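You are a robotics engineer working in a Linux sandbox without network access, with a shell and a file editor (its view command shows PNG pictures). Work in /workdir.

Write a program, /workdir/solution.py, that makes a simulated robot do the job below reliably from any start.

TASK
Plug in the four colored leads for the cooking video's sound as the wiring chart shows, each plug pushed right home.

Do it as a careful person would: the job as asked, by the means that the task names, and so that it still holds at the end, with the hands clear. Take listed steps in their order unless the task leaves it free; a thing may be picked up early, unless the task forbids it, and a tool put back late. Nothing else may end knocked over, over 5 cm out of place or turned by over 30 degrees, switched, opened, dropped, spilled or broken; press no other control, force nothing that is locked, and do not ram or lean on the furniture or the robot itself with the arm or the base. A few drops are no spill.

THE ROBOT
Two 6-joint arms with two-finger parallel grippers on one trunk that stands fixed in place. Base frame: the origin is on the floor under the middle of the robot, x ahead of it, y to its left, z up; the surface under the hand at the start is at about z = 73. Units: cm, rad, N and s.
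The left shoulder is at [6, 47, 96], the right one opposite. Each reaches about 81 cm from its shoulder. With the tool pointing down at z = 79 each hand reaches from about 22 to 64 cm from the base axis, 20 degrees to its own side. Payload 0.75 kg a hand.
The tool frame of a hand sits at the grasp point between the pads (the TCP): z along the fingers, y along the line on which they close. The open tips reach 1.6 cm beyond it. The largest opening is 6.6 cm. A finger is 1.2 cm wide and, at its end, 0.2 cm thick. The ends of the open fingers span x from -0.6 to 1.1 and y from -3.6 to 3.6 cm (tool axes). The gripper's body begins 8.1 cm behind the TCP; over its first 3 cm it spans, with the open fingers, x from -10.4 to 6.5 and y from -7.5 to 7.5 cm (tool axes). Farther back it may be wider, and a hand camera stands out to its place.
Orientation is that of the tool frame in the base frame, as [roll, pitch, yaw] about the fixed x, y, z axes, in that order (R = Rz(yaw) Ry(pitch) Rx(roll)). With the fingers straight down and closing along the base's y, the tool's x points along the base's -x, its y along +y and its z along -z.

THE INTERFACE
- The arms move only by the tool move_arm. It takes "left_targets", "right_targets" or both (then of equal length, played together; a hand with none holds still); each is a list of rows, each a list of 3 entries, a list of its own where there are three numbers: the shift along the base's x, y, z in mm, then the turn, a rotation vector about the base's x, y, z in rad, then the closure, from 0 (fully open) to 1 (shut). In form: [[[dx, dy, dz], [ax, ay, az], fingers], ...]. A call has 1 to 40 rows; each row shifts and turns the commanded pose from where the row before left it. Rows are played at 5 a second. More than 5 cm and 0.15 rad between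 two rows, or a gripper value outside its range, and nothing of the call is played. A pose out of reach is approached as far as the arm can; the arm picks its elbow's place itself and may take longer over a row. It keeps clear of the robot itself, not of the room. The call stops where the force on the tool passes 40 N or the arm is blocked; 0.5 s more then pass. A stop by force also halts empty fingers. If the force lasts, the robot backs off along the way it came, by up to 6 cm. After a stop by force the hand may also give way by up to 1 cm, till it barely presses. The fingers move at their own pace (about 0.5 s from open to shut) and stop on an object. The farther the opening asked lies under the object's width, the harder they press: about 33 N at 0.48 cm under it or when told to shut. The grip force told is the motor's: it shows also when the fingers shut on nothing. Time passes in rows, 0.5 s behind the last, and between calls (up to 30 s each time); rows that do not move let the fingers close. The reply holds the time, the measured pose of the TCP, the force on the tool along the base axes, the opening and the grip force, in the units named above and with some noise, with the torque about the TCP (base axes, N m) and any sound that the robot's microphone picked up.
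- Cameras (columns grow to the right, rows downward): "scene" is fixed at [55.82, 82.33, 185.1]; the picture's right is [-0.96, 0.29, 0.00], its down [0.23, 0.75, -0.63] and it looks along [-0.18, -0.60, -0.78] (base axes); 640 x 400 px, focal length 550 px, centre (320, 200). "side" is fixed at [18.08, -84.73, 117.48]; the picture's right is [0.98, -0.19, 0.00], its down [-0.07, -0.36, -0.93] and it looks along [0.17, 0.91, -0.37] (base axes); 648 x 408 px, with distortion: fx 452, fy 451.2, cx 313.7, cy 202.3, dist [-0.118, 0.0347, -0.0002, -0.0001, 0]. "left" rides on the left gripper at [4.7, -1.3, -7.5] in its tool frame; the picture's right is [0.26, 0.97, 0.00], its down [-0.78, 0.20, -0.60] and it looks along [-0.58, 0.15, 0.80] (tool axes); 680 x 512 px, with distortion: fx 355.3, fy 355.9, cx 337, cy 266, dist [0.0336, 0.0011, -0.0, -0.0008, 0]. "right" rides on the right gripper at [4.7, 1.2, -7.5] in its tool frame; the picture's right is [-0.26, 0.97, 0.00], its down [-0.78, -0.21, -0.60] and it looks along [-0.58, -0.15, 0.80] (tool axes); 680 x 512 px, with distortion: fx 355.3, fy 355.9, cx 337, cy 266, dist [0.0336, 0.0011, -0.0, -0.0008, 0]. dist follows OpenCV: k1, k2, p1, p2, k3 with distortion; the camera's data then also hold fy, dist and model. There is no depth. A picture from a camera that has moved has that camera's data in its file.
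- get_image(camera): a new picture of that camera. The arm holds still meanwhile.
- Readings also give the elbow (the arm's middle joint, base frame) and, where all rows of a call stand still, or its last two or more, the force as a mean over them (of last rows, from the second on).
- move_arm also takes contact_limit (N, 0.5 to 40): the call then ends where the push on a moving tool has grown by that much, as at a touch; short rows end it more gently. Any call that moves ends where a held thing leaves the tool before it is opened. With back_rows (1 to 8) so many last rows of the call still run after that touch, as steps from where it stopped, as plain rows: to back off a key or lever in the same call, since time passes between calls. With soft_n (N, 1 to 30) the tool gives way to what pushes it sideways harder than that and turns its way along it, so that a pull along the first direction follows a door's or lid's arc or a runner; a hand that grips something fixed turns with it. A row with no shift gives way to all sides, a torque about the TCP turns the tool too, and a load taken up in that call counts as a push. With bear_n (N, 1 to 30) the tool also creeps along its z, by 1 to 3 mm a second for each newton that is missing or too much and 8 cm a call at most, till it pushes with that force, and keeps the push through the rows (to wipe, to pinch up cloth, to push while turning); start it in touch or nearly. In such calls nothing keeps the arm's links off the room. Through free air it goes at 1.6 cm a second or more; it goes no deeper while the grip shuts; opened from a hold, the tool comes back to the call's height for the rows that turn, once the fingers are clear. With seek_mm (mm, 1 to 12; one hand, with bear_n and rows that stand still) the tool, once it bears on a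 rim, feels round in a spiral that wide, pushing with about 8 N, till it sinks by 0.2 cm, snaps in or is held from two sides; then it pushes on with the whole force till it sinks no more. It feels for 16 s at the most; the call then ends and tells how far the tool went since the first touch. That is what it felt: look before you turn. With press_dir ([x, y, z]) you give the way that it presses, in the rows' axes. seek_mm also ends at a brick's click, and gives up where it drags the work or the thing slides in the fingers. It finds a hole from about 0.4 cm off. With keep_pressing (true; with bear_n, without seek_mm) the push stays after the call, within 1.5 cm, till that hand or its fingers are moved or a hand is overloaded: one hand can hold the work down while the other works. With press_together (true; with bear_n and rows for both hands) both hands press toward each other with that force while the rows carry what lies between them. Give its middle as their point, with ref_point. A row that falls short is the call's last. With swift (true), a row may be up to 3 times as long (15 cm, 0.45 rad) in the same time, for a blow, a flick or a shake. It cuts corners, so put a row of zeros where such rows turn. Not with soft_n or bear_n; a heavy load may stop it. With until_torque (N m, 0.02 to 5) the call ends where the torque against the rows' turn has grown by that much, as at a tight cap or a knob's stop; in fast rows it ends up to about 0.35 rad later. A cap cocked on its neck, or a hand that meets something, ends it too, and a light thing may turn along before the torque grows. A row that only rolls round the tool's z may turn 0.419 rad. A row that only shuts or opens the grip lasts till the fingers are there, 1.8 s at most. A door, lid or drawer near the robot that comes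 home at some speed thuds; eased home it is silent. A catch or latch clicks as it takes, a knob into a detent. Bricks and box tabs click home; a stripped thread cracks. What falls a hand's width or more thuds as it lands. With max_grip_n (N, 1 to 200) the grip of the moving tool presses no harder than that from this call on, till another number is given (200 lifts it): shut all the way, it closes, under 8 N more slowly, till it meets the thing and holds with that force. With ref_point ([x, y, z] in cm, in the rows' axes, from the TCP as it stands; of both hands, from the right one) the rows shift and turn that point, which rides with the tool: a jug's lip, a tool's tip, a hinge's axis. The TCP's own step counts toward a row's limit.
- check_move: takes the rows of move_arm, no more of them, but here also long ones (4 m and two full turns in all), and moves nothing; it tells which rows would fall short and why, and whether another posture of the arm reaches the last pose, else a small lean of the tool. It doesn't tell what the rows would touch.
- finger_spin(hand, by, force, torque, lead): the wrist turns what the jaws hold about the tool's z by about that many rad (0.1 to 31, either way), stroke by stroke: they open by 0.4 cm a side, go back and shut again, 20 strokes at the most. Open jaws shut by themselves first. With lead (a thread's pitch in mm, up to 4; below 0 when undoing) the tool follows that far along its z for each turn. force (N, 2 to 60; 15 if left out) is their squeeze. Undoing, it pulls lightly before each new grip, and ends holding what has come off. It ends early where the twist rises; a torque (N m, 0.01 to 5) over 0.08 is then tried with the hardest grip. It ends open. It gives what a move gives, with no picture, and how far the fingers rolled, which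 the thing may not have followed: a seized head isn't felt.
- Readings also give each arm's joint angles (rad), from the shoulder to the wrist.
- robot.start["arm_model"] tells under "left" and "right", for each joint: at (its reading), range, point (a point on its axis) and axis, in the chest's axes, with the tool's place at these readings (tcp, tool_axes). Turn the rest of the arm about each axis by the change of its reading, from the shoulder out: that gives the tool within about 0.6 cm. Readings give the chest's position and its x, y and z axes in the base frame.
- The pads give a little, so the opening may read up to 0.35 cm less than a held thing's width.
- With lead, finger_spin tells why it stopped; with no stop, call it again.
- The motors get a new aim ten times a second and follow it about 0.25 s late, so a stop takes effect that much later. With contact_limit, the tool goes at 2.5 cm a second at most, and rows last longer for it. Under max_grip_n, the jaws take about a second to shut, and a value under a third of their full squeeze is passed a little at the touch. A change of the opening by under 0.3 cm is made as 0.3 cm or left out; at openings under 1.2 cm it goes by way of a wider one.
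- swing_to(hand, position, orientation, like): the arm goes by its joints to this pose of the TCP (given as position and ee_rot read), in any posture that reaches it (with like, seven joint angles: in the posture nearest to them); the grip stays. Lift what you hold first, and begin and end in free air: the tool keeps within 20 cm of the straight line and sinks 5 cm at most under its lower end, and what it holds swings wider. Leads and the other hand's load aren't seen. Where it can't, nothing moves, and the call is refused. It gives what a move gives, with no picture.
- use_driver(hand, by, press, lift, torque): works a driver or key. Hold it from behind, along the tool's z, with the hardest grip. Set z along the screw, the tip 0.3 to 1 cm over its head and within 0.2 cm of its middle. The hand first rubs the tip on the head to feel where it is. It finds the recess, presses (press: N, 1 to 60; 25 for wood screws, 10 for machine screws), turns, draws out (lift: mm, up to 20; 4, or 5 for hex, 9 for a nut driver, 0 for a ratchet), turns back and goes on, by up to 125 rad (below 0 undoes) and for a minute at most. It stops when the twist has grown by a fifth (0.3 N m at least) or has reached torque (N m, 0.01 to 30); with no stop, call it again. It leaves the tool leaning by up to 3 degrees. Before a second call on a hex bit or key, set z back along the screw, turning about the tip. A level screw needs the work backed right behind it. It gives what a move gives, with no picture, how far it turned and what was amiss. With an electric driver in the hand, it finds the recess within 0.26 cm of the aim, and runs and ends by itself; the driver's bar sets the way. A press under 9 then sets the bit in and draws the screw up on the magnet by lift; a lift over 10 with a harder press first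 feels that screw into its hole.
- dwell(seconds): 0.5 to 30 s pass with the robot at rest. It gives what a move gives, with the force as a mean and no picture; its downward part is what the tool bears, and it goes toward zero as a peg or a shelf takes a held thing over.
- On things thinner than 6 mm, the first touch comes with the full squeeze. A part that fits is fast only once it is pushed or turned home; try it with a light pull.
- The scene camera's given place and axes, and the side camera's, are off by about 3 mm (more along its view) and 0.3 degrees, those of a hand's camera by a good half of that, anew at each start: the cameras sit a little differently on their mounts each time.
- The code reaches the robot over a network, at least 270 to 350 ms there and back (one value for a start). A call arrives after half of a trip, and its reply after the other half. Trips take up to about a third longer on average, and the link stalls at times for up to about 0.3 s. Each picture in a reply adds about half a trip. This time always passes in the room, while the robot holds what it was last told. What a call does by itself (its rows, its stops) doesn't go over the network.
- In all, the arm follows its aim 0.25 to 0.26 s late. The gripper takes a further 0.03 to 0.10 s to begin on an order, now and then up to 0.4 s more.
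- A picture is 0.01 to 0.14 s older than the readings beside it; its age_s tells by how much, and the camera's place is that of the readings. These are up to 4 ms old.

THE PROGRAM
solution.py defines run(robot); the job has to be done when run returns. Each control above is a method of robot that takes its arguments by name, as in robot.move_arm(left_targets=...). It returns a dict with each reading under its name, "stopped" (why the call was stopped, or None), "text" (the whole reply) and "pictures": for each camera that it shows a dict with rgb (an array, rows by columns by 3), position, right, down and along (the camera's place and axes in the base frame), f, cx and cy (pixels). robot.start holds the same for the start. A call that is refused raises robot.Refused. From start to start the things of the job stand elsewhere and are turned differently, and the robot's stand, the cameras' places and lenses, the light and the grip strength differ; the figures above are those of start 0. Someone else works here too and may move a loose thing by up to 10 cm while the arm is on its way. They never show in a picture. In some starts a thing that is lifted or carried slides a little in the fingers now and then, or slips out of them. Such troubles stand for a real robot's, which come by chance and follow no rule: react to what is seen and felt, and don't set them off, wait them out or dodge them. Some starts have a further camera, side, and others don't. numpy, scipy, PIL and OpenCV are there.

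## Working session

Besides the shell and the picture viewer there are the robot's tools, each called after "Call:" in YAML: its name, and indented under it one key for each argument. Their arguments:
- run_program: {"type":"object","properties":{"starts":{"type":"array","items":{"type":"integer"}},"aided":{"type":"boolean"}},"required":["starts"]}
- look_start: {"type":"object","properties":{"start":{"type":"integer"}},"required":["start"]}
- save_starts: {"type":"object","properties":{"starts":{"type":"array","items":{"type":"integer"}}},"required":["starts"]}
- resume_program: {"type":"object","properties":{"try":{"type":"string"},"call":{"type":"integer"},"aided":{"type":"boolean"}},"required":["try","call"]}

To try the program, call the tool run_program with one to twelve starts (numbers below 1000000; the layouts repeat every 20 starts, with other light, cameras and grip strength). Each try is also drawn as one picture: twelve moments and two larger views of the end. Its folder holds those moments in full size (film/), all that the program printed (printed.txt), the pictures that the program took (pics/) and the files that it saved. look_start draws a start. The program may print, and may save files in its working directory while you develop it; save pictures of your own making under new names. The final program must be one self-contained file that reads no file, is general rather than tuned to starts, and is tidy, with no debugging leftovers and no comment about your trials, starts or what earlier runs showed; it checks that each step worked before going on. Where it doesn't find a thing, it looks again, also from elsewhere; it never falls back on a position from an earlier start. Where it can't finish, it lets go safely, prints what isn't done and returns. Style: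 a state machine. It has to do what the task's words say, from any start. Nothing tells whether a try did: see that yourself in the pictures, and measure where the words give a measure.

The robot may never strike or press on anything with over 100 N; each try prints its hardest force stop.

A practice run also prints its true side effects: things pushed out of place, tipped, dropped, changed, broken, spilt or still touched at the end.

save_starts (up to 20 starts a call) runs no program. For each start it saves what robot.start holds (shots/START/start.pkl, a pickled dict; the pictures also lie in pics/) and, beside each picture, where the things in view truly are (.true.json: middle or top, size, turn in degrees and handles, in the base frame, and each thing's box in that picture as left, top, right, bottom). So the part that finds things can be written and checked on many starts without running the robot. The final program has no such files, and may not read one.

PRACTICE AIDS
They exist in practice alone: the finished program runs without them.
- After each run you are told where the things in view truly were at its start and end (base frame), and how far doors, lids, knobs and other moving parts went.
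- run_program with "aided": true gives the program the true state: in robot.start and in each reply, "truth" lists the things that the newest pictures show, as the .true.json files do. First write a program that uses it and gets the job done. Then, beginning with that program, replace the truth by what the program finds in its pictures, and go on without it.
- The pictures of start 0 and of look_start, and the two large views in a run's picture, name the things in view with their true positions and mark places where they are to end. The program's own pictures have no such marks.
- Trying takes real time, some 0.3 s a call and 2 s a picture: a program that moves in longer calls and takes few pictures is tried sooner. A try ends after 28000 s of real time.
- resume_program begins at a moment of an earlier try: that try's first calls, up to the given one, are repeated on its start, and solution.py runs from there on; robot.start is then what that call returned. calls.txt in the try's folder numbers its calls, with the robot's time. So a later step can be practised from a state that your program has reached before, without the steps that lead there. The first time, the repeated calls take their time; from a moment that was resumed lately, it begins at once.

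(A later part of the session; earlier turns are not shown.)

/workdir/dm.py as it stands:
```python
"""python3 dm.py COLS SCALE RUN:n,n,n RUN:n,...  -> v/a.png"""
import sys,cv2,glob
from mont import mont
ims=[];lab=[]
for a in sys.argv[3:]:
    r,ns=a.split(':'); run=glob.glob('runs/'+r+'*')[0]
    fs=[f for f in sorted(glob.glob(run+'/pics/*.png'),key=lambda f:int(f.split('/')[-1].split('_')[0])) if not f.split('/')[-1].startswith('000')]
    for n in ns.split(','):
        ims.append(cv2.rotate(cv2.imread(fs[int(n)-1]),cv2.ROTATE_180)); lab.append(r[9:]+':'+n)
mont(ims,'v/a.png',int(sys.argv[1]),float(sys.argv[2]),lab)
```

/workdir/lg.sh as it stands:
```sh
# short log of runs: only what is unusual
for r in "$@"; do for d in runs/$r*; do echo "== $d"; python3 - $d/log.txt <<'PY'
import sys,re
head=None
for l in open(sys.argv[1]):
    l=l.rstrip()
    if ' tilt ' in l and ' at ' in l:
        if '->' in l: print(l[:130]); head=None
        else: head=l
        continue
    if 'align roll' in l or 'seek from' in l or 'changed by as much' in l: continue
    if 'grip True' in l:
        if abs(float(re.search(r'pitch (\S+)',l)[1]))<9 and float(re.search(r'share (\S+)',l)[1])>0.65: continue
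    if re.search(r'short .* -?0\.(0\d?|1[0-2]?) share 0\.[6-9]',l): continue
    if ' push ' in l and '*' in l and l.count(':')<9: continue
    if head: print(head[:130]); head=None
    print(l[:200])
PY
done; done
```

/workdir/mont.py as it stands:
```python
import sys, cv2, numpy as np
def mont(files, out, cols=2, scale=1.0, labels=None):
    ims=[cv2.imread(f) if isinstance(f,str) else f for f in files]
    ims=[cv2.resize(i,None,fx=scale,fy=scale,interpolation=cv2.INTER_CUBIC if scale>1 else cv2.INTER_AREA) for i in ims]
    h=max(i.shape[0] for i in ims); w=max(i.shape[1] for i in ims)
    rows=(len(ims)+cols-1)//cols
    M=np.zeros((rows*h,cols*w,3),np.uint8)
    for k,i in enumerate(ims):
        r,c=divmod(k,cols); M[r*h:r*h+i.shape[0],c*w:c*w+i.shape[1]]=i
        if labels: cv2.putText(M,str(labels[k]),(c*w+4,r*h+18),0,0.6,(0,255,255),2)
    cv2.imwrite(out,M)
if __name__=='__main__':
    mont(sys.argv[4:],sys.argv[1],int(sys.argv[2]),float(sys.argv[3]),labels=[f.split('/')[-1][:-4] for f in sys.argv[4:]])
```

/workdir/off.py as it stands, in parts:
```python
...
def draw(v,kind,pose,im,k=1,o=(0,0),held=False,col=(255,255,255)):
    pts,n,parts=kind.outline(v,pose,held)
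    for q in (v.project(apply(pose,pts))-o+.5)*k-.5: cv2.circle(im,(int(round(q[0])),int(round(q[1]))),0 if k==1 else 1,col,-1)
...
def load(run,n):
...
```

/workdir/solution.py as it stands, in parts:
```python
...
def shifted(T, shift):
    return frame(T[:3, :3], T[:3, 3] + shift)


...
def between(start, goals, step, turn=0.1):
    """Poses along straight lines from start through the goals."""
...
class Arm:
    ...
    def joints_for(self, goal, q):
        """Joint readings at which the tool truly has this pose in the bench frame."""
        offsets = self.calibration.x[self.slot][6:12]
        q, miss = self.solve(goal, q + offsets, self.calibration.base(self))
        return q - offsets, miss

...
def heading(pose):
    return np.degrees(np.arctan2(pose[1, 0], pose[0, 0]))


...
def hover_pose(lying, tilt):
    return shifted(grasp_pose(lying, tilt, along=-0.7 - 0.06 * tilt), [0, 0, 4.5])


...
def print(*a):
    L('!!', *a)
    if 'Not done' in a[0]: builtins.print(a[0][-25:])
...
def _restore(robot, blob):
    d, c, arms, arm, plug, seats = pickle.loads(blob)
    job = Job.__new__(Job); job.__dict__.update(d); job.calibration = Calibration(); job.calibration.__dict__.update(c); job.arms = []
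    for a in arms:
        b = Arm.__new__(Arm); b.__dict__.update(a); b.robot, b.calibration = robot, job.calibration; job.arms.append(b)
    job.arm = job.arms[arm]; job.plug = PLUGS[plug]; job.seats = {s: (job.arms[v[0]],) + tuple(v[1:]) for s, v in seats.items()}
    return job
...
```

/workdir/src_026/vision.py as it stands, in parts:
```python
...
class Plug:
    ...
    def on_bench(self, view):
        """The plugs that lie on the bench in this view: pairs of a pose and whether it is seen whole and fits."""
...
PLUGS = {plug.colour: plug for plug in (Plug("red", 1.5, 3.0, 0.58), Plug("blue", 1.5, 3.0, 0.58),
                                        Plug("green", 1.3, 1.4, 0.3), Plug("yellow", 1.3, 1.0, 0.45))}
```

Call:
run_program:
  starts: [17,18,19,20,21,24]

```text
start 17: the program ran to its end; ended at 597 s after 290 calls; force stops 0; side effects: none; picture: runs/030_start17/film.png
truly, at the start (base frame, cm): red lead middle [33.2, 36.1, 73.3]; red plug middle [45.9, 36.4, 73.7], turned -107.0 degrees; red plug middle [43.6, 28.7, 73.7], turned -107.0 degrees; blue lead middle [31.7, 3.5, 73.3]; blue plug middle [41.9, 11.2, 73.7], turned -72.0 degrees; blue plug middle [44.3, 3.7, 73.7], turned -71.0 degrees; green lead middle [35.6, -10.6, 73.5]; green plug middle [46.6, -5.3, 73.6], turned -81.0 degrees; green plug middle [47.2, -13.4, 73.6], turned -84.0 degrees; yellow lead middle [32.6, -23.6, 73.3]; yellow plug middle [44.4, -23.2, 73.6], turned -109.0 degrees; yellow plug middle [41.9, -30.8, 73.6], turned -109.0 degrees; first mixer knob middle [57.0, 7.8, 81.4], turned to 0.0 degrees (shut 0.0, open 270.0); second mixer knob middle [57.0, 3.8, 81.4], turned to 0.0 degrees (shut 0.0, open 270.0); mixer phones knob middle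 [57.0, -0.1, 81.4], turned to 0.0 degrees (shut 0.0, open 270.0); mixer line knob middle [57.0, -4.1, 81.4], turned to 0.0 degrees (shut 0.0, open 270.0)
truly, at the end (base frame, cm): red lead middle [40.5, 19.0, 74.9]; red plug middle [52.3, 30.0, 77.6], turned -91.0 degrees; red plug middle [52.3, 9.0, 77.6], turned -90.0 degrees; blue lead middle [40.3, 11.3, 74.8]; blue plug middle [52.3, 19.0, 77.6], turned -90.0 degrees; blue plug middle [52.3, 4.0, 77.6], turned -90.0 degrees; green lead middle [43.8, -9.9, 76.0]; green plug middle [51.5, -6.0, 77.6], turned -90.0 degrees; green plug middle [51.5, -20.2, 77.6], turned -91.0 degrees; yellow lead middle [40.8, -22.7, 74.9]; yellow plug middle [51.3, -11.0, 77.6], turned -91.0 degrees; yellow plug middle [51.3, -34.7, 77.6], turned -91.0 degrees; bean jar middle [30.6, -52.5, 78.2], turned -107.0 degrees; bean jar middle [30.6, -61.5, 78.2], turned -90.0 degrees; bean jar middle [30.6, -70.5, 78.2], turned -73.0 degrees; vented sprouter lid middle [47.8, 61.2, 74.5], turned 1.0 degrees
truly, parts that move: first mixer knob turns from 0 (shut) to 270 (open) degrees: 0 at the start, 0 to 0 on the way, 0 at the end; second mixer knob turns from 0 (shut) to 270 (open) degrees: 0 at the start, 0 to 0 on the way, 0 at the end; mixer phones knob turns from 0 (shut) to 270 (open) degrees: 0 at the start, 0 to 0 on the way, 0 at the end; mixer line knob turns from 0 (shut) to 270 (open) degrees: 0 at the start, 0 to 0 on the way, 0 at the end

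start 18: the program ran to its end; ended at 1190 s after 543 calls; force stops 50, the hardest at 40 N; side effects: none; picture: runs/030_start18/film.png
truly, at the start (base frame, cm): red lead middle [31.6, 27.5, 73.3]; red plug middle [40.3, 36.8, 73.7], turned -61.0 degrees; red plug middle [44.1, 29.8, 73.7], turned -61.0 degrees; blue lead middle [33.2, 3.0, 73.3]; blue plug middle [45.7, 5.9, 73.7], turned -92.0 degrees; blue plug middle [45.1, -2.2, 73.7], turned -96.0 degrees; green lead middle [31.4, -11.1, 73.3]; green plug middle [42.6, -6.4, 73.7], turned -83.0 degrees; green plug middle [43.1, -14.5, 73.6], turned -89.0 degrees; yellow lead middle [32.4, -40.4, 73.3]; yellow plug middle [39.2, -30.7, 73.6], turned -55.0 degrees; yellow plug middle [43.7, -37.3, 73.6], turned -55.0 degrees; first mixer knob middle [57.0, 7.8, 81.4], turned to 0.0 degrees (shut 0.0, open 270.0); second mixer knob middle [57.0, 3.9, 81.4], turned to 0.0 degrees (shut 0.0, open 270.0); mixer line knob middle [57.1, -4.1, 81.4], turned to 0.0 degrees (shut 0.0, open 270.0); mixer phones knob middle [57.1, -0.1, 81.4], turned to 0.0 degrees (shut 0.0, open 270.0)
truly, at the end (base frame, cm): red lead middle [40.5, 19.4, 75.1]; red plug middle [52.3, 30.0, 77.6], turned -90.0 degrees; red plug middle [52.3, 9.0, 77.6], turned -90.0 degrees; blue lead middle [40.2, 11.7, 74.8]; blue plug middle [52.3, 19.0, 77.6], turned -90.0 degrees; blue plug middle [52.0, 4.0, 77.6], turned -89.0 degrees; green lead middle [48.1, -5.0, 76.6]; green plug middle [51.5, -5.9, 77.6], turned -92.0 degrees; green plug middle [51.5, -20.2, 77.6], turned -91.0 degrees; yellow lead middle [40.8, -22.9, 74.9]; yellow plug middle [51.1, -11.0, 77.7], turned -90.0 degrees; yellow plug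 middle [51.3, -34.6, 77.6], turned -91.0 degrees; bean jar middle [30.6, -52.5, 78.2], turned -107.0 degrees; bean jar middle [30.6, -61.5, 78.2], turned -90.0 degrees; bean jar middle [30.6, -70.5, 78.2], turned -73.0 degrees; vented sprouter lid middle [47.8, 61.2, 74.5], turned 1.0 degrees
truly, parts that move: first mixer knob turns from 0 (shut) to 270 (open) degrees: 0 at the start, 0 to 0 on the way, 0 at the end; second mixer knob turns from 0 (shut) to 270 (open) degrees: 0 at the start, 0 to 0 on the way, 0 at the end; mixer line knob turns from 0 (shut) to 270 (open) degrees: 0 at the start, 0 to 0 on the way, 0 at the end; mixer phones knob turns from 0 (shut) to 270 (open) degrees: 0 at the start, 0 to 0 on the way, 0 at the end
 home in the mixer MIC 2.

start 19: the program ran to its end; ended at 698 s after 352 calls; force stops 0; side effects: none; picture: runs/030_start19/film.png
truly, at the start (base frame, cm): red lead middle [28.0, 37.6, 73.3]; red plug middle [38.7, 44.4, 73.7], turned -76.0 degrees; red plug middle [40.7, 36.6, 73.7], turned -76.0 degrees; blue lead middle [33.0, 9.4, 73.3]; blue plug middle [43.5, 16.3, 73.7], turned -72.0 degrees; blue plug middle [45.9, 8.6, 73.7], turned -72.0 degrees; green lead middle [27.9, -5.8, 73.3]; green plug middle [38.1, 0.6, 73.6], turned -77.0 degrees; green plug middle [39.9, -7.2, 73.6], turned -77.0 degrees; yellow lead middle [32.8, -25.1, 73.3]; yellow plug middle [41.2, -16.9, 73.6], turned -66.0 degrees; yellow plug middle [44.5, -24.2, 73.6], turned -66.0 degrees; mixer line knob middle [57.0, 5.9, 81.4], turned to 0.0 degrees (shut 0.0, open 270.0); mixer phones knob middle [57.0, 9.9, 81.4], turned to 0.0 degrees (shut 0.0, open 270.0); second mixer knob middle [57.0, 13.9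, 81.4], turned to 0.0 degrees (shut 0.0, open 270.0); first mixer knob middle [57.0, 17.8, 81.4], turned to 0.0 degrees (shut 0.0, open 270.0)
truly, at the end (base frame, cm): red lead middle [35.1, 38.2, 73.9]; red plug middle [52.3, 40.0, 77.6], turned -91.0 degrees; red plug middle [40.7, 36.6, 73.7], turned -76.0 degrees; blue lead middle [40.3, 22.3, 74.9]; blue plug middle [52.3, 29.0, 77.6], turned -90.0 degrees; blue plug middle [52.3, 14.0, 77.6], turned -90.0 degrees; green lead middle [40.5, -3.0, 74.8]; green plug middle [51.5, 4.0, 77.6], turned -90.0 degrees; green plug middle [51.5, -10.3, 77.6], turned -90.0 degrees; yellow lead middle [40.7, -12.8, 75.0]; yellow plug middle [51.3, -1.0, 77.6], turned -90.0 degrees; yellow plug middle [51.3, -24.7, 77.6], turned -91.0 degrees; bean jar middle [30.6, -42.5, 78.2], turned -107.0 degrees; bean jar middle [30.6, -51.5, 78.2], turned -90.0 degrees; first mixer knob middle [57.0, 17.8, 81.4], turned to 0.0 degrees (shut 0.0, open 270.0); bean jar middle [30.6, -60.5, 78.2], turned -73.0 degrees
truly, parts that move: mixer line knob turns from 0 (shut) to 270 (open) degrees: 0 at the start, 0 to 0 on the way, 0 at the end; mixer phones knob turns from 0 (shut) to 270 (open) degrees: 0 at the start, 0 to 0 on the way, 0 at the end; second mixer knob turns from 0 (shut) to 270 (open) degrees: 0 at the start, 0 to 0 on the way, 0 at the end; first mixer knob turns from 0 (shut) to 270 (open) degrees: 0 at the start, 0 to 0 on the way, 0 at the end
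n the red microphone OUT.
 home in the mixer MIC 1.
 the blue microphone OUT.
 home in the mixer MIC 2.
t home in the mixer LINE.
ome in the monitor AUDIO.
 home in the mixer POWER.
home in the battery 12 V.

start 20: the program ran to its end; ended at 609 s after 292 calls; force stops 5, the hardest at 40 N; side effects: none; picture: runs/030_start20/film.png
truly, at the start (base frame, cm): red lead middle [24.9, 27.4, 73.1]; red plug middle [36.7, 32.1, 73.7], turned -86.0 degrees; red plug middle [37.2, 24.1, 73.7], turned -86.0 degrees; blue lead middle [29.2, 7.8, 73.4]; blue plug middle [42.0, 14.8, 73.7], turned -77.0 degrees; blue plug middle [40.4, 5.7, 73.8], turned -80.0 degrees; green lead middle [33.5, -5.4, 73.3]; green plug middle [45.5, -6.2, 73.6], turned -112.0 degrees; green plug middle [42.3, -13.5, 73.6], turned -113.0 degrees; yellow lead middle [27.8, -23.8, 73.2]; yellow plug middle [39.0, -27.6, 73.6], turned -128.0 degrees; yellow plug middle [34.1, -33.8, 73.6], turned -128.0 degrees; first mixer knob middle [57.0, 12.8, 81.4], turned to 0.0 degrees (shut 0.0, open 270.0); second mixer knob middle [57.0, 8.8, 81.4], turned to 0.0 degrees (shut 0.0, open 270.0); mixer phones knob middle [57.0, 4.9, 81.4], turned to 0.0 degrees (shut 0.0, open 270.0); mixer line knob middle [57.0, 0.9, 81.4], turned to 0.0 degrees (shut 0.0, open 270.0)
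truly, at the end (base frame, cm): red lead middle [40.5, 24.4, 74.8]; red plug middle [52.3, 35.0, 77.6], turned -90.0 degrees; red plug middle [52.3, 14.0, 77.6], turned -90.0 degrees; blue lead middle [40.4, 16.5, 74.9]; blue plug middle [52.3, 24.0, 77.6], turned -90.0 degrees; blue plug middle [52.3, 9.0, 77.6], turned -90.0 degrees; green lead middle [40.5, -8.2, 74.9]; green plug middle [51.5, -1.0, 77.6], turned -90.0 degrees; green plug middle [51.5, -15.3, 77.6], turned -90.0 degrees; yellow lead middle [40.6, -17.9, 75.2]; yellow plug middle [51.3, -6.0, 77.7], turned -90.0 degrees; yellow plug middle [51.3, -29.7, 77.6], turned -91.0 degrees; bean jar middle [30.6, -47.5, 78.2], turned -107.0 degrees; bean jar middle [30.6, -56.5, 78.2], turned -90.0 degrees; bean jar middle [30.6, -65.5, 78.2], turned -73.0 degrees; jar rack middle [48.3, -60.0, 79.2], turned -90.0 degrees
truly, parts that move: first mixer knob turns from 0 (shut) to 270 (open) degrees: 0 at the start, 0 to 0 on the way, 0 at the end; second mixer knob turns from 0 (shut) to 270 (open) degrees: 0 at the start, 0 to 0 on the way, 0 at the end; mixer phones knob turns from 0 (shut) to 270 (open) degrees: 0 at the start, 0 to 0 on the way, 0 at the end; mixer line knob turns from 0 (shut) to 270 (open) degrees: 0 at the start, 0 to 0 on the way, 0 at the end

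start 21: the program ran to its end; ended at 599 s after 297 calls; force stops 4, the hardest at 40 N; side effects: none; picture: runs/030_start21/film.png
truly, at the start (base frame, cm): red lead middle [27.8, 18.5, 73.3]; red plug middle [39.5, 23.5, 73.7], turned -85.0 degrees; red plug middle [40.1, 15.5, 73.7], turned -85.0 degrees; blue lead middle [26.9, -7.7, 73.1]; blue plug middle [38.2, -0.2, 73.7], turned -66.0 degrees; blue plug middle [41.4, -7.5, 73.7], turned -66.0 degrees; green lead middle [28.4, -22.7, 73.3]; green plug middle [36.1, -13.4, 73.6], turned -60.0 degrees; green plug middle [40.1, -20.4, 73.6], turned -54.0 degrees; yellow lead middle [35.4, -37.5, 73.4]; yellow plug middle [42.7, -28.1, 73.6], turned -57.0 degrees; yellow plug middle [47.0, -34.9, 73.6], turned -58.0 degrees; first mixer knob middle [57.0, 2.8, 81.4], turned to 0.0 degrees (shut 0.0, open 270.0); second mixer knob middle [57.0, -1.2, 81.4], turned to 0.0 degrees (shut 0.0, open 270.0); mixer phones knob middle [57.0, -5.1, 81.4], turned to 0.0 degrees (shut 0.0, open 270.0); mixer line knob middle [57.0, -9.1, 81.4], turned to 0.0 degrees (shut 0.0, open 270.0)
truly, at the end (base frame, cm): red lead middle [40.6, 14.6, 74.8]; red plug middle [52.3, 25.0, 77.6], turned -90.0 degrees; red plug middle [52.3, 4.0, 77.6], turned -90.0 degrees; blue lead middle [39.2, 8.2, 75.3]; blue plug middle [52.3, 14.0, 77.6], turned -90.0 degrees; blue plug middle [52.3, -1.0, 77.6], turned -90.0 degrees; green lead middle [41.4, -15.7, 74.8]; green plug middle [51.5, -11.0, 77.6], turned -90.0 degrees; green plug middle [51.5, -25.3, 77.6], turned -90.0 degrees; yellow lead middle [40.7, -27.9, 74.8]; yellow plug middle [51.1, -16.0, 77.6], turned -90.0 degrees; yellow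 plug middle [51.3, -39.7, 77.6], turned -91.0 degrees; bean jar middle [30.6, -57.5, 78.2], turned -107.0 degrees; bean jar middle [30.6, -66.5, 78.2], turned -90.0 degrees; vented sprouter lid middle [47.8, 56.2, 74.5], turned 1.0 degrees; mixer line knob middle [57.0, -9.1, 81.4], turned to 0.0 degrees (shut 0.0, open 270.0)
truly, parts that move: first mixer knob turns from 0 (shut) to 270 (open) degrees: 0 at the start, 0 to 0 on the way, 0 at the end; second mixer knob turns from 0 (shut) to 270 (open) degrees: 0 at the start, 0 to 0 on the way, 0 at the end; mixer phones knob turns from 0 (shut) to 270 (open) degrees: 0 at the start, 0 to 0 on the way, 0 at the end; mixer line knob turns from 0 (shut) to 270 (open) degrees: 0 at the start, 0 to 0 on the way, 0 at the end

start 24: the program ran to its end; ended at 586 s after 299 calls; force stops 0; side effects: none; picture: runs/030_start24/film.png
truly, at the start (base frame, cm): red lead middle [28.2, 29.8, 73.3]; red plug middle [36.1, 39.7, 73.7], turned -57.0 degrees; red plug middle [40.4, 33.0, 73.7], turned -57.0 degrees; blue lead middle [28.4, 8.4, 73.3]; blue plug middle [38.5, 15.4, 73.7], turned -73.0 degrees; blue plug middle [41.2, 7.9, 73.7], turned -74.0 degrees; green lead middle [27.3, -10.8, 73.4]; green plug middle [37.7, -4.1, 73.6], turned -74.0 degrees; green plug middle [38.8, -11.8, 73.7], turned -82.0 degrees; yellow lead middle [29.0, -18.0, 73.3]; yellow plug middle [40.6, -15.7, 73.6], turned -98.0 degrees; yellow plug middle [39.5, -23.6, 73.6], turned -98.0 degrees; mixer line knob middle [52.0, 0.9, 81.4], turned to 0.0 degrees (shut 0.0, open 270.0); mixer phones knob middle [52.0, 4.9, 81.4], turned to 0.0 degrees (shut 0.0, open 270.0); second mixer knob middle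 [52.0, 8.8, 81.4], turned to 0.0 degrees (shut 0.0, open 270.0); first mixer knob middle [52.0, 12.8, 81.4], turned to 0.0 degrees (shut 0.0, open 270.0)
truly, at the end (base frame, cm): red lead middle [35.5, 24.5, 74.7]; red plug middle [47.3, 35.0, 77.6], turned -90.0 degrees; red plug middle [47.3, 14.0, 77.6], turned -90.0 degrees; blue lead middle [35.3, 16.6, 74.8]; blue plug middle [47.3, 24.0, 77.6], turned -90.0 degrees; blue plug middle [47.3, 9.0, 77.6], turned -90.0 degrees; green lead middle [36.6, -4.6, 77.5]; green plug middle [46.5, -1.0, 77.6], turned -90.0 degrees; green plug middle [46.5, -15.3, 77.6], turned -90.0 degrees; yellow lead middle [35.8, -17.9, 74.8]; yellow plug middle [46.3, -6.0, 77.6], turned -90.0 degrees; yellow plug middle [46.3, -29.7, 77.6], turned -91.0 degrees; bean jar middle [25.6, -47.5, 78.2], turned -107.0 degrees; bean jar middle [25.6, -56.5, 78.2], turned -90.0 degrees; bean jar middle [25.6, -65.5, 78.2], turned -73.0 degrees; first mixer knob middle [52.0, 12.8, 81.4], turned to 0.0 degrees (shut 0.0, open 270.0)
truly, parts that move: mixer line knob turns from 0 (shut) to 270 (open) degrees: 0 at the start, 0 to 0 on the way, 0 at the end; mixer phones knob turns from 0 (shut) to 270 (open) degrees: 0 at the start, 0 to 0 on the way, 0 at the end; second mixer knob turns from 0 (shut) to 270 (open) degrees: 0 at the start, 0 to 0 on the way, 0 at the end; first mixer knob turns from 0 (shut) to 270 (open) degrees: 0 at the start, 0 to 0 on the way, 0 at the end
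```

```bash
cd /workdir; sh lg.sh 030_start19 | cut -c1-170 | head -40; sh lg.sh 030_start18 | cut -c1-170| head -24;  grep " push " runs/030_start18/log.txt | cut -c1-400 | sed -n 1,12p; sh lg.sh 030_start17 030_start2 | cut -c1-250
```

```text
== runs/030_start19
[22 c83 t172] mixer LINE left tilt 29 at [-14.8 -18.5   0.8] 15
[26 c105 t220]    MISS from [-0.3  -0.11  0.07] to [-0.05 -0.7  -0.62]
[50 c246 t513] mixer MIC 1 left tilt 29 at [-12.   18.2   0.6] -118
[51 c249 t524]    REACH row 21 (row 21: joint 6 at its end (1 is at the shoulder); short by 0.6 cm and 0.017 rad)
[51 c249 t524] !! mixer MIC 1: the arm did not get to its goal
[51 c250 t525]    REACH row 1 (row 1: the arm can't take that pose from this posture; short by 0.4 cm and 0.017 rad)
[51 c252 t528]    REACH row 2 (row 2: the arm can't take that pose from this posture; short by 0.7 cm and 0.0 rad)
[51 c253 t529] mixer MIC 1 left tilt 35 at [-12.9  17.2   0.7] 13
[51 c253 t529] !! mixer MIC 1: there is no free way to the goal
[52 c258 t535] mixer MIC 1 left tilt 35 at [-12.9  17.2   0.7] 13
[52 c258 t535] !! mixer MIC 1: there is no free way to the goal
[52 c259 t538] mixer MIC 1 left tilt 35 at [-12.9  17.2   0.7] 13
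[52 c259 t538] !! mixer MIC 1: there is no free way to the goal
[52 c260 t540] mixer MIC 1 left tilt 35 at [-12.9  17.2   0.7] 13
[52 c260 t540] !! mixer MIC 1: there is no free way to the goal
[52 c261 t542] mixer MIC 1 left tilt 35 at [-12.9  17.2   0.7] 13
[52 c261 t542] !! mixer MIC 1: there is no free way to the goal
[52 c262 t545] mixer MIC 1 left tilt 35 at [-12.9  17.2   0.7] 13
[52 c262 t545] !! mixer MIC 1: there is no free way to the goal
[52 c263 t547] mixer MIC 1 left tilt 35 at [-12.9  17.2   0.7] 13
[52 c263 t547] !! mixer MIC 1: there is no free way to the goal
[52 c264 t549] mixer MIC 1 left tilt 35 at [-12.9  17.2   0.7] 13
[52 c264 t549] !! mixer MIC 1: there is no free way to the goal
[52 c265 t551] mixer MIC 1 left tilt 35 at [-12.9  17.2   0.7] 13
[52 c265 t551] !! mixer MIC 1: there is no free way to the goal
[52 c266 t553] mixer MIC 1 left tilt 35 at [-12.9  17.2   0.7] 13
[52 c266 t553] !! mixer MIC 1: there is no free way to the goal
[52 c267 t555] mixer MIC 1 left tilt 35 at [-12.9  17.2   0.7] 13
[52 c267 t555] !! mixer MIC 1: there is no free way to the goal
[52 c268 t558] !! red microphone OUT: there is no free way to the goal
[52 c269 t560] !! red microphone OUT: there is no free way to the goal
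[52 c270 t562] !! red microphone OUT: there is no free way to the goal
[52 c271 t563] !! red microphone OUT: there is no free way to the goal
[52 c272 t565] !! blue microphone OUT: there is no free way to the goal
[52 c273 t567] !! blue microphone OUT: there is no free way to the goal
[52 c274 t568] !! blue microphone OUT: there is no free way to the goal
[52 c275 t570] !! blue microphone OUT: there is no free way to the goal
[52 c276 t572] !! mixer MIC 2: there is no free way to the goal
[52 c277 t573] !! mixer MIC 2: there is no free way to the goal
== runs/030_start18
[32 c143 t300] mixer MIC 2 left tilt 35 at [ -8.7 -11.1   0.8] -6
[34 c147 t308]    way in (0, np.True_)
[36 c159 t327]    grip False [-0.24 -0.11  1.29] pitch 4.7 share 0.65 ring True gap 1.38 tip [-2.55 -1.27 -0.6 ]
[37 c161 t330]    grip False [-0.24 -0.11  1.29] pitch 4.7 share 0.59 ring True gap 1.38 tip [-2.52 -0.8  -1.15]
[38 c164 t334]    grip False [-0.24 -0.11  1.29] pitch 4.7 share 0.61 ring True gap 1.38 tip [-2.23 -1.25 -0.92]
[39 c167 t337]    grip False [-0.24 -0.11  1.29] pitch 4.7 share 0.63 ring True gap 1.38 tip [-2.74 -0.77 -1.59]
[40 c179 t359]    grip False [-0.24 -0.11  1.29] pitch 4.7 share 0.67 ring False gap 1.38 tip [ 1.66 -0.1  -0.23]
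[40 c184 t376]    stop stopped in row 5 (left hand): the arm was blocked; the commanded pose is now the measured one
[40 c185 t379]    stop stopped in row 10 (left hand): the arm was blocked; the commanded pose is now the measured one
[40 c188 t388]    stop stopped in row 5 (left hand): the arm was blocked; the commanded pose is now the measured one
[40 c190 t394]    stop stopped in row 5 (left hand): the arm was blocked; the commanded pose is now the measured one
[40 c191 t396]    stop stopped in row 10 (left hand): the arm was blocked; the commanded pose is now the measured one
[40 c193 t402]    stop stopped in row 5 (left hand): the arm was blocked; the commanded pose is now the measured one
[41 c195 t404]    grip False [-0.24 -0.11  1.29] pitch 4.7 share 0.66 ring False gap 1.38 tip [ 2.77 -0.03 -0.04]
[41 c195 t404]    push 12:0.97(12,4,1) 12:0.95(16,-3,0) 15:0.76(15,0,1) 18:0.60(23,-3,0) 21:0.59(-2,4,0)S 19:0.55(-2,4,0)S 17:0.26(18,-1,1) 17:0.19(21,-4,0) 20:0.23(-3,4,
[42 c199 t410]    short mixer MIC 2 0.38 share 0.61
[42 c199 t410] !! regrip mixer MIC 2
[43 c221 t466]    push 12:0.34(18,-9,-4) 15:0.30(23,-4,-1) 18:0.25(22,-4,-2) 21:0.22(26,-6,-3) 24:0.21(35,-16,-2) 27:0.26(-1,4,-2)S 25:0.15(27,-4,-5) 28:0.24(-2,4,-2)S 26
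[44 c225 t472]    short mixer MIC 2 0.27 share 0.89
[44 c225 t472] !! regrip mixer MIC 2
[45 c247 t524]    push 12:0.27(17,-5,-2) 15:0.24(20,-4,-3) 18:0.21(23,-5,-3) 21:0.17(25,-4,-2) 24:0.13(36,-17,-2) 27:0.21(-2,3,-2)S 25:0.14(27,-7,-3) 28:0.23(-1,4,-2)S 26
[46 c251 t530]    short mixer MIC 2 0.26 share 0.88
[46 c251 t530] !! regrip mixer MIC 2
[16 c51 t95]    push 8:0.27(20,9,-2) 11:-0.05(13,-1,1)* 11:-0.10(21,3,-2)* to [ 1.51 -0.06 -0.11]
[21 c79 t156]    push 8:-0.17(16,3,-6)* 11:-0.17(19,1,-4)* to [ 1.58 -0.05 -0.15]
[26 c108 t223]    push 8:-0.14(14,1,-6)* 11:-0.14(20,1,-2)* to [ 1.14 -0.04 -0.07]
[31 c139 t296]    push 12:0.82(21,-3,-4) 15:0.25(15,0,0) 15:-0.16(22,-4,-3)* 15:-0.20(27,-4,-6)* to [ 3.18  0.09 -0.11]
[41 c195 t404]    push 12:0.97(12,4,1) 12:0.95(16,-3,0) 15:0.76(15,0,1) 18:0.60(23,-3,0) 21:0.59(-2,4,0)S 19:0.55(-2,4,0)S 17:0.26(18,-1,1) 17:0.19(21,-4,0) 20:0.23(-3,4,0)S 18:0.16(25,-4,0) 21:0.20(-2,4,0)S 19:0.18(-2,4,-1)S 17:0.14(23,-6,0) 20:0.20(-3,4,0)S to [ 2.77 -0.03 -0.04]
[43 c221 t466]    push 12:0.34(18,-9,-4) 15:0.30(23,-4,-1) 18:0.25(22,-4,-2) 21:0.22(26,-6,-3) 24:0.21(35,-16,-2) 27:0.26(-1,4,-2)S 25:0.15(27,-4,-5) 28:0.24(-2,4,-2)S 26:0.24(0,4,-2)S 24:0.24(-1,4,-2)S 22:0.18(26,-7,0) 25:0.22(-2,3,-1)S 23:0.16(30,-11,-1) 26:0.21(-1,3,-2)S to [ 2.92 -0.03  0.02]
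[45 c247 t524]    push 12:0.27(17,-5,-2) 15:0.24(20,-4,-3) 18:0.21(23,-5,-3) 21:0.17(25,-4,-2) 24:0.13(36,-17,-2) 27:0.21(-2,3,-2)S 25:0.14(27,-7,-3) 28:0.23(-1,4,-2)S 26:0.23(-1,3,-2)S 24:0.14(35,-18,-3) 27:0.20(-2,5,-1)S 25:0.19(-1,3,-1)S 23:0.14(29,-9,-2) 26:0.19(-1,4,-1)S to [ 2.86  0.04 -0.4 ]
[47 c273 t587]    push 12:0.28(11,1,-4) 15:0.27(18,-4,-2) 18:0.19(16,2,-3) 21:0.20(27,-9,-3) 24:0.17(29,-11,-3) 27:0.15(31,-10,-3) 30:0.23(-2,4,-2)S 28:0.15(33,-14,-1) 31:0.23(-2,5,-1)S 29:0.23(-1,4,-1)S 27:0.16(28,-10,-2) 30:0.20(-2,5,-2)S 28:0.21(-2,4,-1)S 26:0.14(29,-11,-1) to [ 2.89  0.01 -0.41]
[52 c301 t652]    push 8:0.09(20,7,1)* to [0.89 0.05 0.06]
[57 c334 t720]    push 12:0.95(17,-6,-5) 15:0.87(20,-2,-3) 18:0.83(26,-4,-1) 21:0.33(21,-1,0) 21:-0.16(22,0,0)* 21:-0.18(28,-5,-1)* to [ 3.16 -0.04 -0.03]
[63 c363 t786]    push 12:-0.21(20,0,-9)* 15:-0.21(27,-3,-6)* to [ 3.2   0.14 -0.11]
[66 c391 t848]    push 12:0.22(16,-6,-1) 15:0.19(16,1,-2) 18:0.16(24,-5,-2) 21:0.12(25,-5,-2) 24:0.10(26,-5,-4) 27:0.16(0,3,-2)S 25:0.08(22,0,1) 28:0.07(35,-16,2) 31:0.13(0,3,-2)S 29:0.05(33,-13,0) 32:0.14(0,4,-1)S 30:0.14(-2,5,-1)S 28:0.04(31,-13,3) 31:0.12(-1,4,-2)S to [ 2.84 -0.04  0.01]
== runs/030_start17
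[12 c27 t47] mixer MIC 2 left tilt 29 at [-9.3 -5.6  0.8] 18
[17 c57 t104] !! mixer LINE: the plug lies out of reach
[17 c59 t113] battery 12 V right tilt 29 at [-10.8 -39.8   0.7] -19
[22 c87 t171]    short battery 12 V -0.13 share 0.90
[38 c181 t360] mixer POWER right tilt 29 at [ -8.3 -32.2   0.8] -19
[40 c185 t367]    way in (2, np.True_)
[49 c240 t483] red microphone OUT left tilt 15 at [-7.7 27.6  0.7] -16
[63 c290 t597] end dict_values([0, 0, 0, 0, 1, 0, 0, 0])
== runs/030_start20
[22 c84 t167] mixer MIC 2 left tilt 29 at [-13.3  -8.5   0.8] 11
[26 c118 t242]    push 12:1.15(14,0,-1) 15:1.06(20,-4,0) 18:1.05(22,-4,1) 21:1.01(25,-3,1) 24:0.93(27,-4,1) 27:0.84(31,-8,2) 30:0.85(0,0,-1)S 28:0.52(30,-10,4) 28:0.51(0,1,-1)S 26:0.14(26,-3,4) 26:-0.
[47 c239 t500] mixer MIC 1 left tilt 35 at [-16.5  10.1   0.9] 3
[48 c241 t504] !! mixer MIC 1: the plug does not lie as it did
[49 c246 t512] mixer MIC 1 left tilt 8 at [-16.   10.7   0.8] -29
[50 c248 t516]    way in (1, np.True_)
[62 c292 t609] end dict_values([0, 1, 0, 0, 0, 0, 0, 0])
== runs/030_start21
[22 c85 t162] mixer MIC 1 left tilt 29 at [-13.6  11.5   0.7] 5
[26 c116 t228]    push 12:0.98(13,0,0) 15:0.97(17,-1,0) 18:0.90(20,-1,0) 21:0.74(24,-5,2) 24:0.55(24,-4,3) 27:0.53(5,-5,-3)S 25:0.12(28,-7,2) 25:0.09(5,-5,-1)S 23:-0.14(25,-5,1)* 26:-0.11(6,-6,-2)*S t
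[37 c182 t367] mixer MIC 2 right tilt 22 at [-12.2 -11.8   0.8] 23
[39 c186 t374]    way in (0, np.True_)
[49 c251 t504] mixer POWER right tilt 8 at [-10.1 -32.2   0.7] 33
[54 c278 t554]    short mixer POWER 0.13 share 0.93
[62 c297 t599] end dict_values([0, 0, 0, 0, 0, 0, 0, 0])
== runs/030_start24
[27 c111 t213] blue microphone OUT left tilt 41 at [-10.1   1.2   0.8] 16
[31 c140 t274]    push 12:0.93(13,0,-4) 15:0.90(17,2,-2) 18:0.74(16,2,0) 21:0.50(18,1,1) 24:0.40(22,2,1) 27:0.24(26,2,3) 30:-0.02(25,4,5)* 30:-0.17(30,0,-1)* 33:-0.21(34,0,-3)* to [ 3.17 -0.02  0.04]
[32 c144 t278] red microphone OUT left tilt 29 at [-12.5  25.2   0.8] 34
[36 c174 t343]    push 12:0.91(16,0,-3) 15:0.84(22,1,-3) 18:0.79(23,1,-1) 21:0.67(26,1,0) 24:0.56(28,0,0) 27:0.32(28,3,3) 30:0.04(27,3,1) 30:-0.21(27,1,3)* 30:-0.31(33,0,-1)* to [ 3.27 -0.08 -0.06]
[37 c178 t348] mixer MIC 1 left tilt 29 at [-8.  18.6  0.8] 34
[41 c210 t421]    push 12:1.11(9,2,1) 12:1.11(11,0,0) 15:1.09(14,0,1) 18:1.06(18,0,1) 21:1.03(23,-3,2) 24:0.98(26,-2,3) 27:0.89(25,0,1) 30:0.85(33,-7,3) 33:0.42(32,-7,8) 33:-0.18(27,-3,5)* 33:-0.25(33
[47 c242 t475] mixer POWER right tilt 29 at [ -7.1 -29.7   0.7] -8
[49 c246 t481]    way in (3, np.True_)
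[52 c263 t505]    grip False [-0.07 -0.03  1.52] pitch -0.7 share 0.25 ring False gap 1.18 tip [-2.57  0.47 -1.18]
[63 c299 t586] end dict_values([0, 0, 0, 0, 0, 0, 0, 0])
```

```bash
cd /workdir && python3 dm.py 4 0.47 030_start18:33,34,35,36,40,42,44,46 030_start19:49,50 030_start24:52,53
```

```text
(no output)
```

View /workdir/v/a.png

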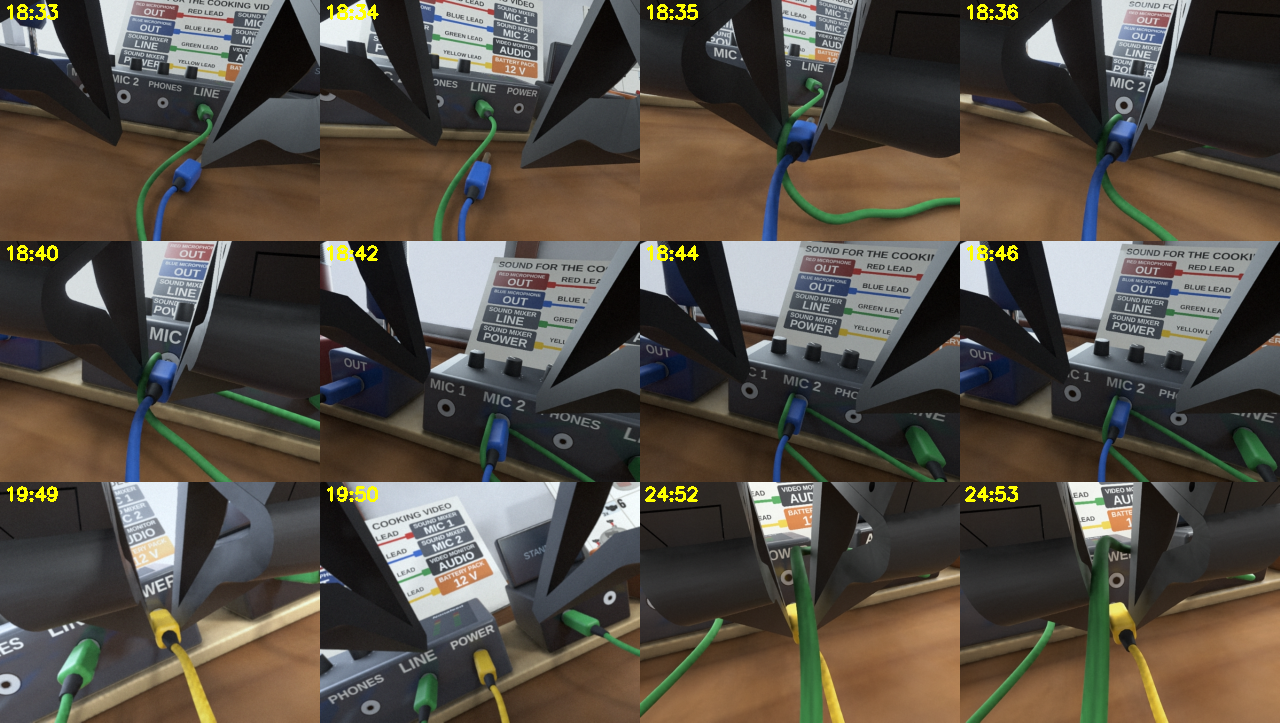

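```bash
cd /workdir && python3 dm.py 4 0.47 026_start12:38,39 026_start16:42,43 030_start17:40,41 030_start20:50,51 030_start21:39,40 030_start24:48,49,50,51 030_start18:16,21; cat off.py; sed -n 186,215p src/vision.py | grep -A16 "def leads_around"
```

```text
import sys,pickle,json,glob,cv2,time,numpy as np
np.set_printoptions(precision=2,suppress=True,linewidth=200)
exec(''.join(open(f'src/{n}.py').read() for n in ('core','vision','calib','arm','plan')))
from mont import mont
def prep(p,pose,mount,gap=6.6):
    v=View(p,mount,gap); v.pose=pose
    return v
def mount_of(st,h):
    r,pi,y=st[h+'_ee_rot']; T=frame(rot([0,0,y])@rot([0,pi,0])@rot([r,0,0]),st[h+'_position'])
    return inverse(T)@camera_pose(st['pictures'][h])
def draw(v,kind,pose,im,k=1,o=(0,0),held=False,col=(255,255,255)):
    pts,n,parts=kind.outline(v,pose,held)
    for q in (v.project(apply(pose,pts))-o+.5)*k-.5: cv2.circle(im,(int(round(q[0])),int(round(q[1]))),0 if k==1 else 1,col,-1)
ST0=pickle.load(open('shots/0/start.pkl','rb'))
def load(run,n):
    run=glob.glob('runs/'+run+'*')[0]
    fs=[f for f in sorted(glob.glob(run+'/pics/*.png'),key=lambda f:int(f.split('/')[-1].split('_')[0])) if not f.split('/')[-1].startswith('000')]
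    h,pose,tool,gap=pickle.load(open(run+'/views.pkl','rb'))[n-1][:4]
    js=fs[n-1][:-4]+'.json'
    import os
    p=json.load(open(js if os.path.exists(js) else run+f'/pics/000_{h}.json')); p['rgb']=cv2.imread(fs[n-1])[...,::-1].copy()
    v=prep(p,pose,mount_of(ST0,h),gap); v.tool=tool; v.hand=h
    return v
    def leads_around(self, view, pose):
        """Where the picture shows any lead or plug but this one."""
        own = (view.margins[self.colour] > 0).astype(np.uint8)
        for part in (self.box + np.sign(self.box) * 0.35, corners((-5.0, -1.5), (-0.6, 0.6), (-0.7, 0.4))):
            cv2.fillConvexPoly(own, cv2.convexHull(view.project(apply(pose, part)).astype(np.int32)), 0)
        return cv2.morphologyEx(own | view.others(self.colour), cv2.MORPH_OPEN, np.ones((5, 5))).astype(np.float32)

    def on_bench(self, view):
        """The plugs that lie on the bench in this view: pairs of a pose and whether it is seen whole and fits."""
        own = cv2.morphologyEx((view.margins[self.colour] > 0).astype(np.uint8), cv2.MORPH_OPEN, np.ones((3, 3)))
        mask = cv2.morphologyEx(own | view.others(self.colour), cv2.MORPH_CLOSE, np.ones((5, 5)))
```

View /workdir/v/a.png

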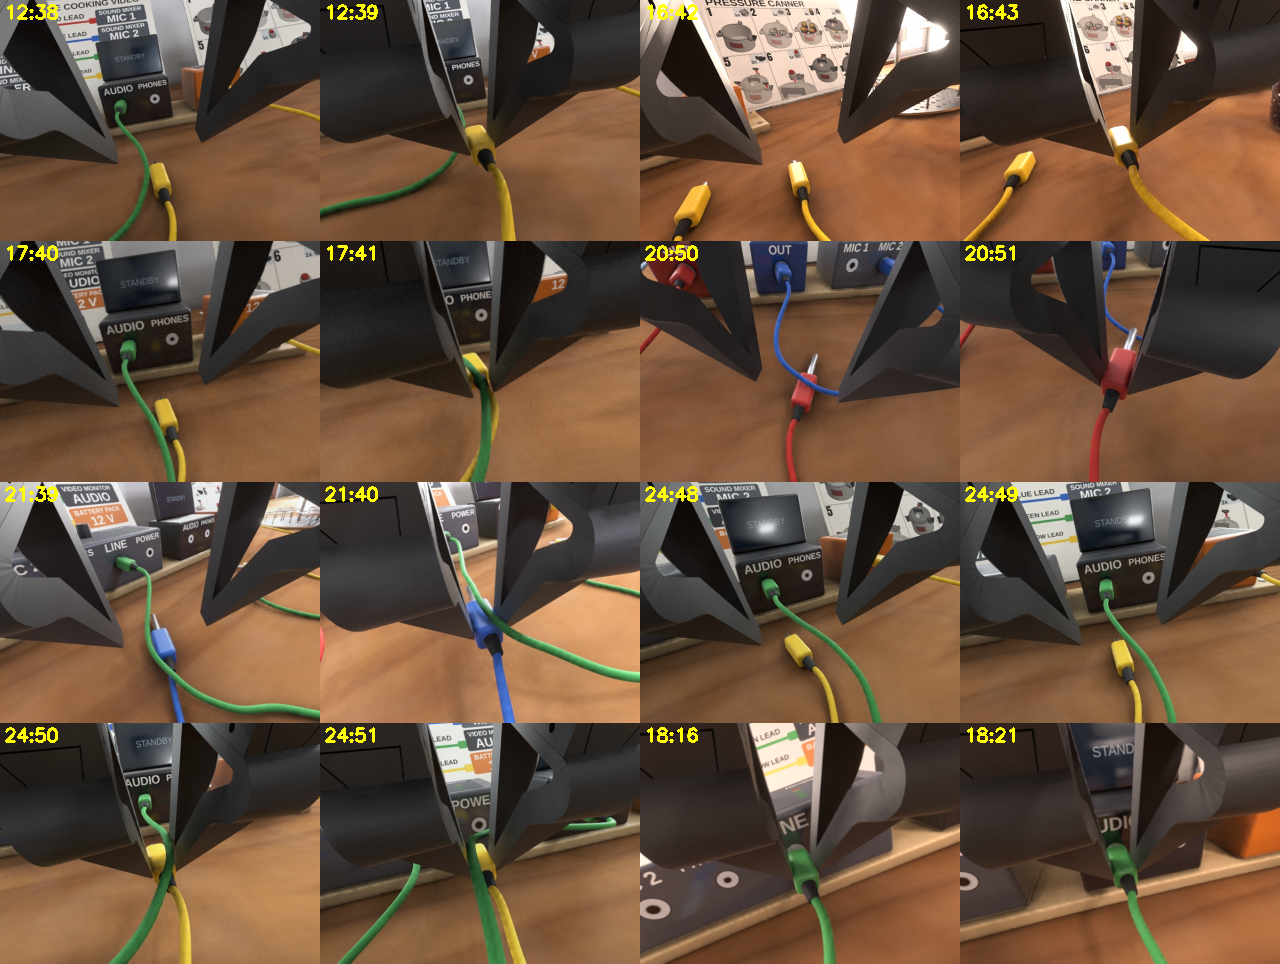

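```bash
cd /workdir && cat > t10.py <<'EOF'
from off import *
import solution as S
st=pickle.load(open('runs/030_start19/states.pkl','rb'))
class R: pass
for k in sorted(st):
    if k[1] in('choose','approach') and k[0]<256:
        j=S._restore(R(),st[k]); print(k,[(p[:2,3].round(1).tolist(),round(heading(p)),bool(s)) for p,s in j.loose['red']], j.arms[0].q if k[0]>240 else '')
print(j.arms[0].range.T, j.arms[0].pose)
for k in ((246,'approach'),):
    j=S._restore(R(),st[k]); a=j.arms[0]; g=S.hover_pose(j.lying,j.tilt); print(a.joints_for(g,np.array([0.8, 0.4, 1.7, 0.0, 0.9, 0.8])))
    q=a.q
    for p in S.between(a.pose,[S.shifted(g,[0,0,9-g[2,3]]),g],6,.3):
        q,m=a.joints_for(p,q); print(q,round(m,2))
EOF
python3 t10.py; grep -n "red microphone OUT left" -A9 runs/030_start19/log.txt | cut -c1-150 | head -12
```

```text
(26, 'approach') [([-13.0, 17.4], 13, True), ([-15.0, 25.2], 15, True)] 
32:[29 c125 t265] red microphone OUT left tilt 29 at [-15.   25.2   0.7] 15 
33-[31 c135 t281]    grip True [-0.15  0.01  1.34] pitch -0.5 share 0.92 ring False gap 1.39 tip [-10.25   5.41  -1.58]
34-[31 c136 t287]   align roll -36
35-[32 c139 t290]    grip True [-0.09  0.15  1.44] pitch -3.0 share 0.91 ring True gap 1.39 tip [-2.73 -1.41 -0.04]
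36-[32 c145 t314]    seek from [-0.32 -0.04 -0.08] to [ 2.86 -0.02 -0.18] calls 1
37-[33 c146 t314]    grip True [-0.07  0.16  1.43] pitch -4.9 share 0.92 ring False gap 1.39 tip [ 2.84  0.07 -0.04]
38-[33 c149 t324]    push 12:-0.18(18,1,-11)* 12:-0.19(29,0,-7)* to [ 3.19 -0.07 -0.15]
39-[34 c153 t328]    short red microphone OUT -0.04 share 0.91
40-[34 c153 t328] blue microphone OUT left tilt 41 at [-10.2  -3.    0.8] 18 
41-[36 c163 t346]    grip True [0.03 0.2  1.49] pitch -0.5 share 0.79 ring False gap 1.39 tip [ -5.7  -11.6   -1.92]Traceback (most recent call last):
  File "/workdir/t10.py", line 7, in <module>
    j=S._restore(R(),st[k]); print(k,[(p[:2,3].round(1).tolist(),round(heading(p)),bool(s)) for p,s in j.loose['red']], j.arms[0].q if k[0]>240 else '')
  File "/workdir/solution.py", line 1346, in _restore
    job.arm = job.arms[arm]; job.plug = PLUGS[plug]; job.seats = {s: (job.arms[v[0]],) + tuple(v[1:]) for s, v in seats.items()}
                                        ~~~~~^^^^^^
KeyError: None
```

```bash
cd /workdir && sed -i "s/and k\[0\]<256:/and k[0]<256 and k[0]>30:/" t10.py && python3 t10.py
```

```text
(51, 'approach') [([-13.0, 17.4], 13, True), ([-15.0, 25.2], 15, True)] 
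(51, 'choose') [([-13.0, 17.4], 13, True), ([-15.0, 25.2], 15, True)] 
(82, 'choose') [([-13.0, 17.4], 13, True), ([-15.0, 25.2], 15, True)] 
(83, 'approach') [([-13.0, 17.4], 13, True), ([-15.0, 25.2], 15, True)] 
(125, 'approach') [([-13.0, 17.4], 13, True), ([-15.0, 25.2], 15, True)] 
(125, 'choose') [([-13.0, 17.4], 13, True), ([-15.0, 25.2], 15, True)] 
(153, 'approach') [([-12.9, 17.4], 14, True)] 
(153, 'choose') [([-12.9, 17.4], 14, True)] 
(185, 'approach') [([-12.0, 18.2], -118, True)] 
(185, 'choose') [([-12.0, 18.2], -118, True)] 
(218, 'choose') [([-12.0, 18.2], -118, True)] 
(219, 'approach') [([-12.0, 18.2], -118, True)] 
(245, 'choose') [([-12.0, 18.2], -118, True)] [ 0.53 -0.42  2.2  -0.11  1.27  0.58]
(246, 'approach') [([-12.0, 18.2], -118, True)] [ 0.53 -0.42  2.2  -0.11  1.27  0.58]
(253, 'approach') [([-12.9, 17.2], 13, True)] [ 0.46  0.09  2.55  2.56  0.02 -2.58]
(253, 'choose') [([-12.9, 17.2], 13, True)] [ 0.46  0.09  2.55  2.56  0.02 -2.58]
[[-3.05 -1.82  0.03 -3.05 -1.83 -3.05]
 [ 3.05  1.22  3.11  3.05  2.2   3.05]] [[ -0.78   0.44   0.46 -16.67]
 [  0.37   0.9   -0.23  13.74]
 [ -0.51  -0.01  -0.86   8.87]
 [  0.     0.     0.     1.  ]]
(array([-0.01,  0.53,  1.87,  0.43,  1.07, -2.34]), np.float64(3.017848799160757e-06))
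[ 0.41 -0.38  2.26 -0.01  1.11  0.14] 0.0
[ 0.28 -0.29  2.29  0.12  0.99 -0.35] 0.0
[ 0.17 -0.17  2.28  0.26  0.93 -0.84] 0.0
[ 0.09 -0.02  2.23  0.38  0.93 -1.3 ] 0.0
[ 0.04  0.14  2.14  0.44  0.97 -1.69] 0.0
[ 0.01  0.31  2.01  0.45  1.04 -2.02] 0.0
[-0.01  0.47  1.86  0.42  1.12 -2.31] 0.0
[-0.01  0.53  1.87  0.43  1.07 -2.34] 0.0
```

```bash
cd /workdir && cat > t11.py <<'EOF'
from off import *
ims=[];lab=[]
for n in (35,36,37,38,39,51,52):
    v=load('030_start19',n); f=PLUGS['red'].on_bench(v)
    print(n,[(p[:3,3].round(1).tolist(),round(heading(p)),bool(s)) for p,s in f])
    if n in (35,39,51):
        im=v.rgb[...,::-1].copy()
        for p,s in f: draw(v,PLUGS['red'],p,im)
        ims.append(cv2.rotate(im,cv2.ROTATE_180)); lab.append(str(n))
mont(ims,'v/a.png',3,0.65,lab)
EOF
python3 t11.py
```

```text
35 [([-12.0, 18.2, 0.6], -118, True)]
36 []
37 []
38 []
39 []
51 [([-12.9, 17.2, 0.7], 13, True)]
52 [([-12.9, 17.4, 0.8], -166, False)]
```

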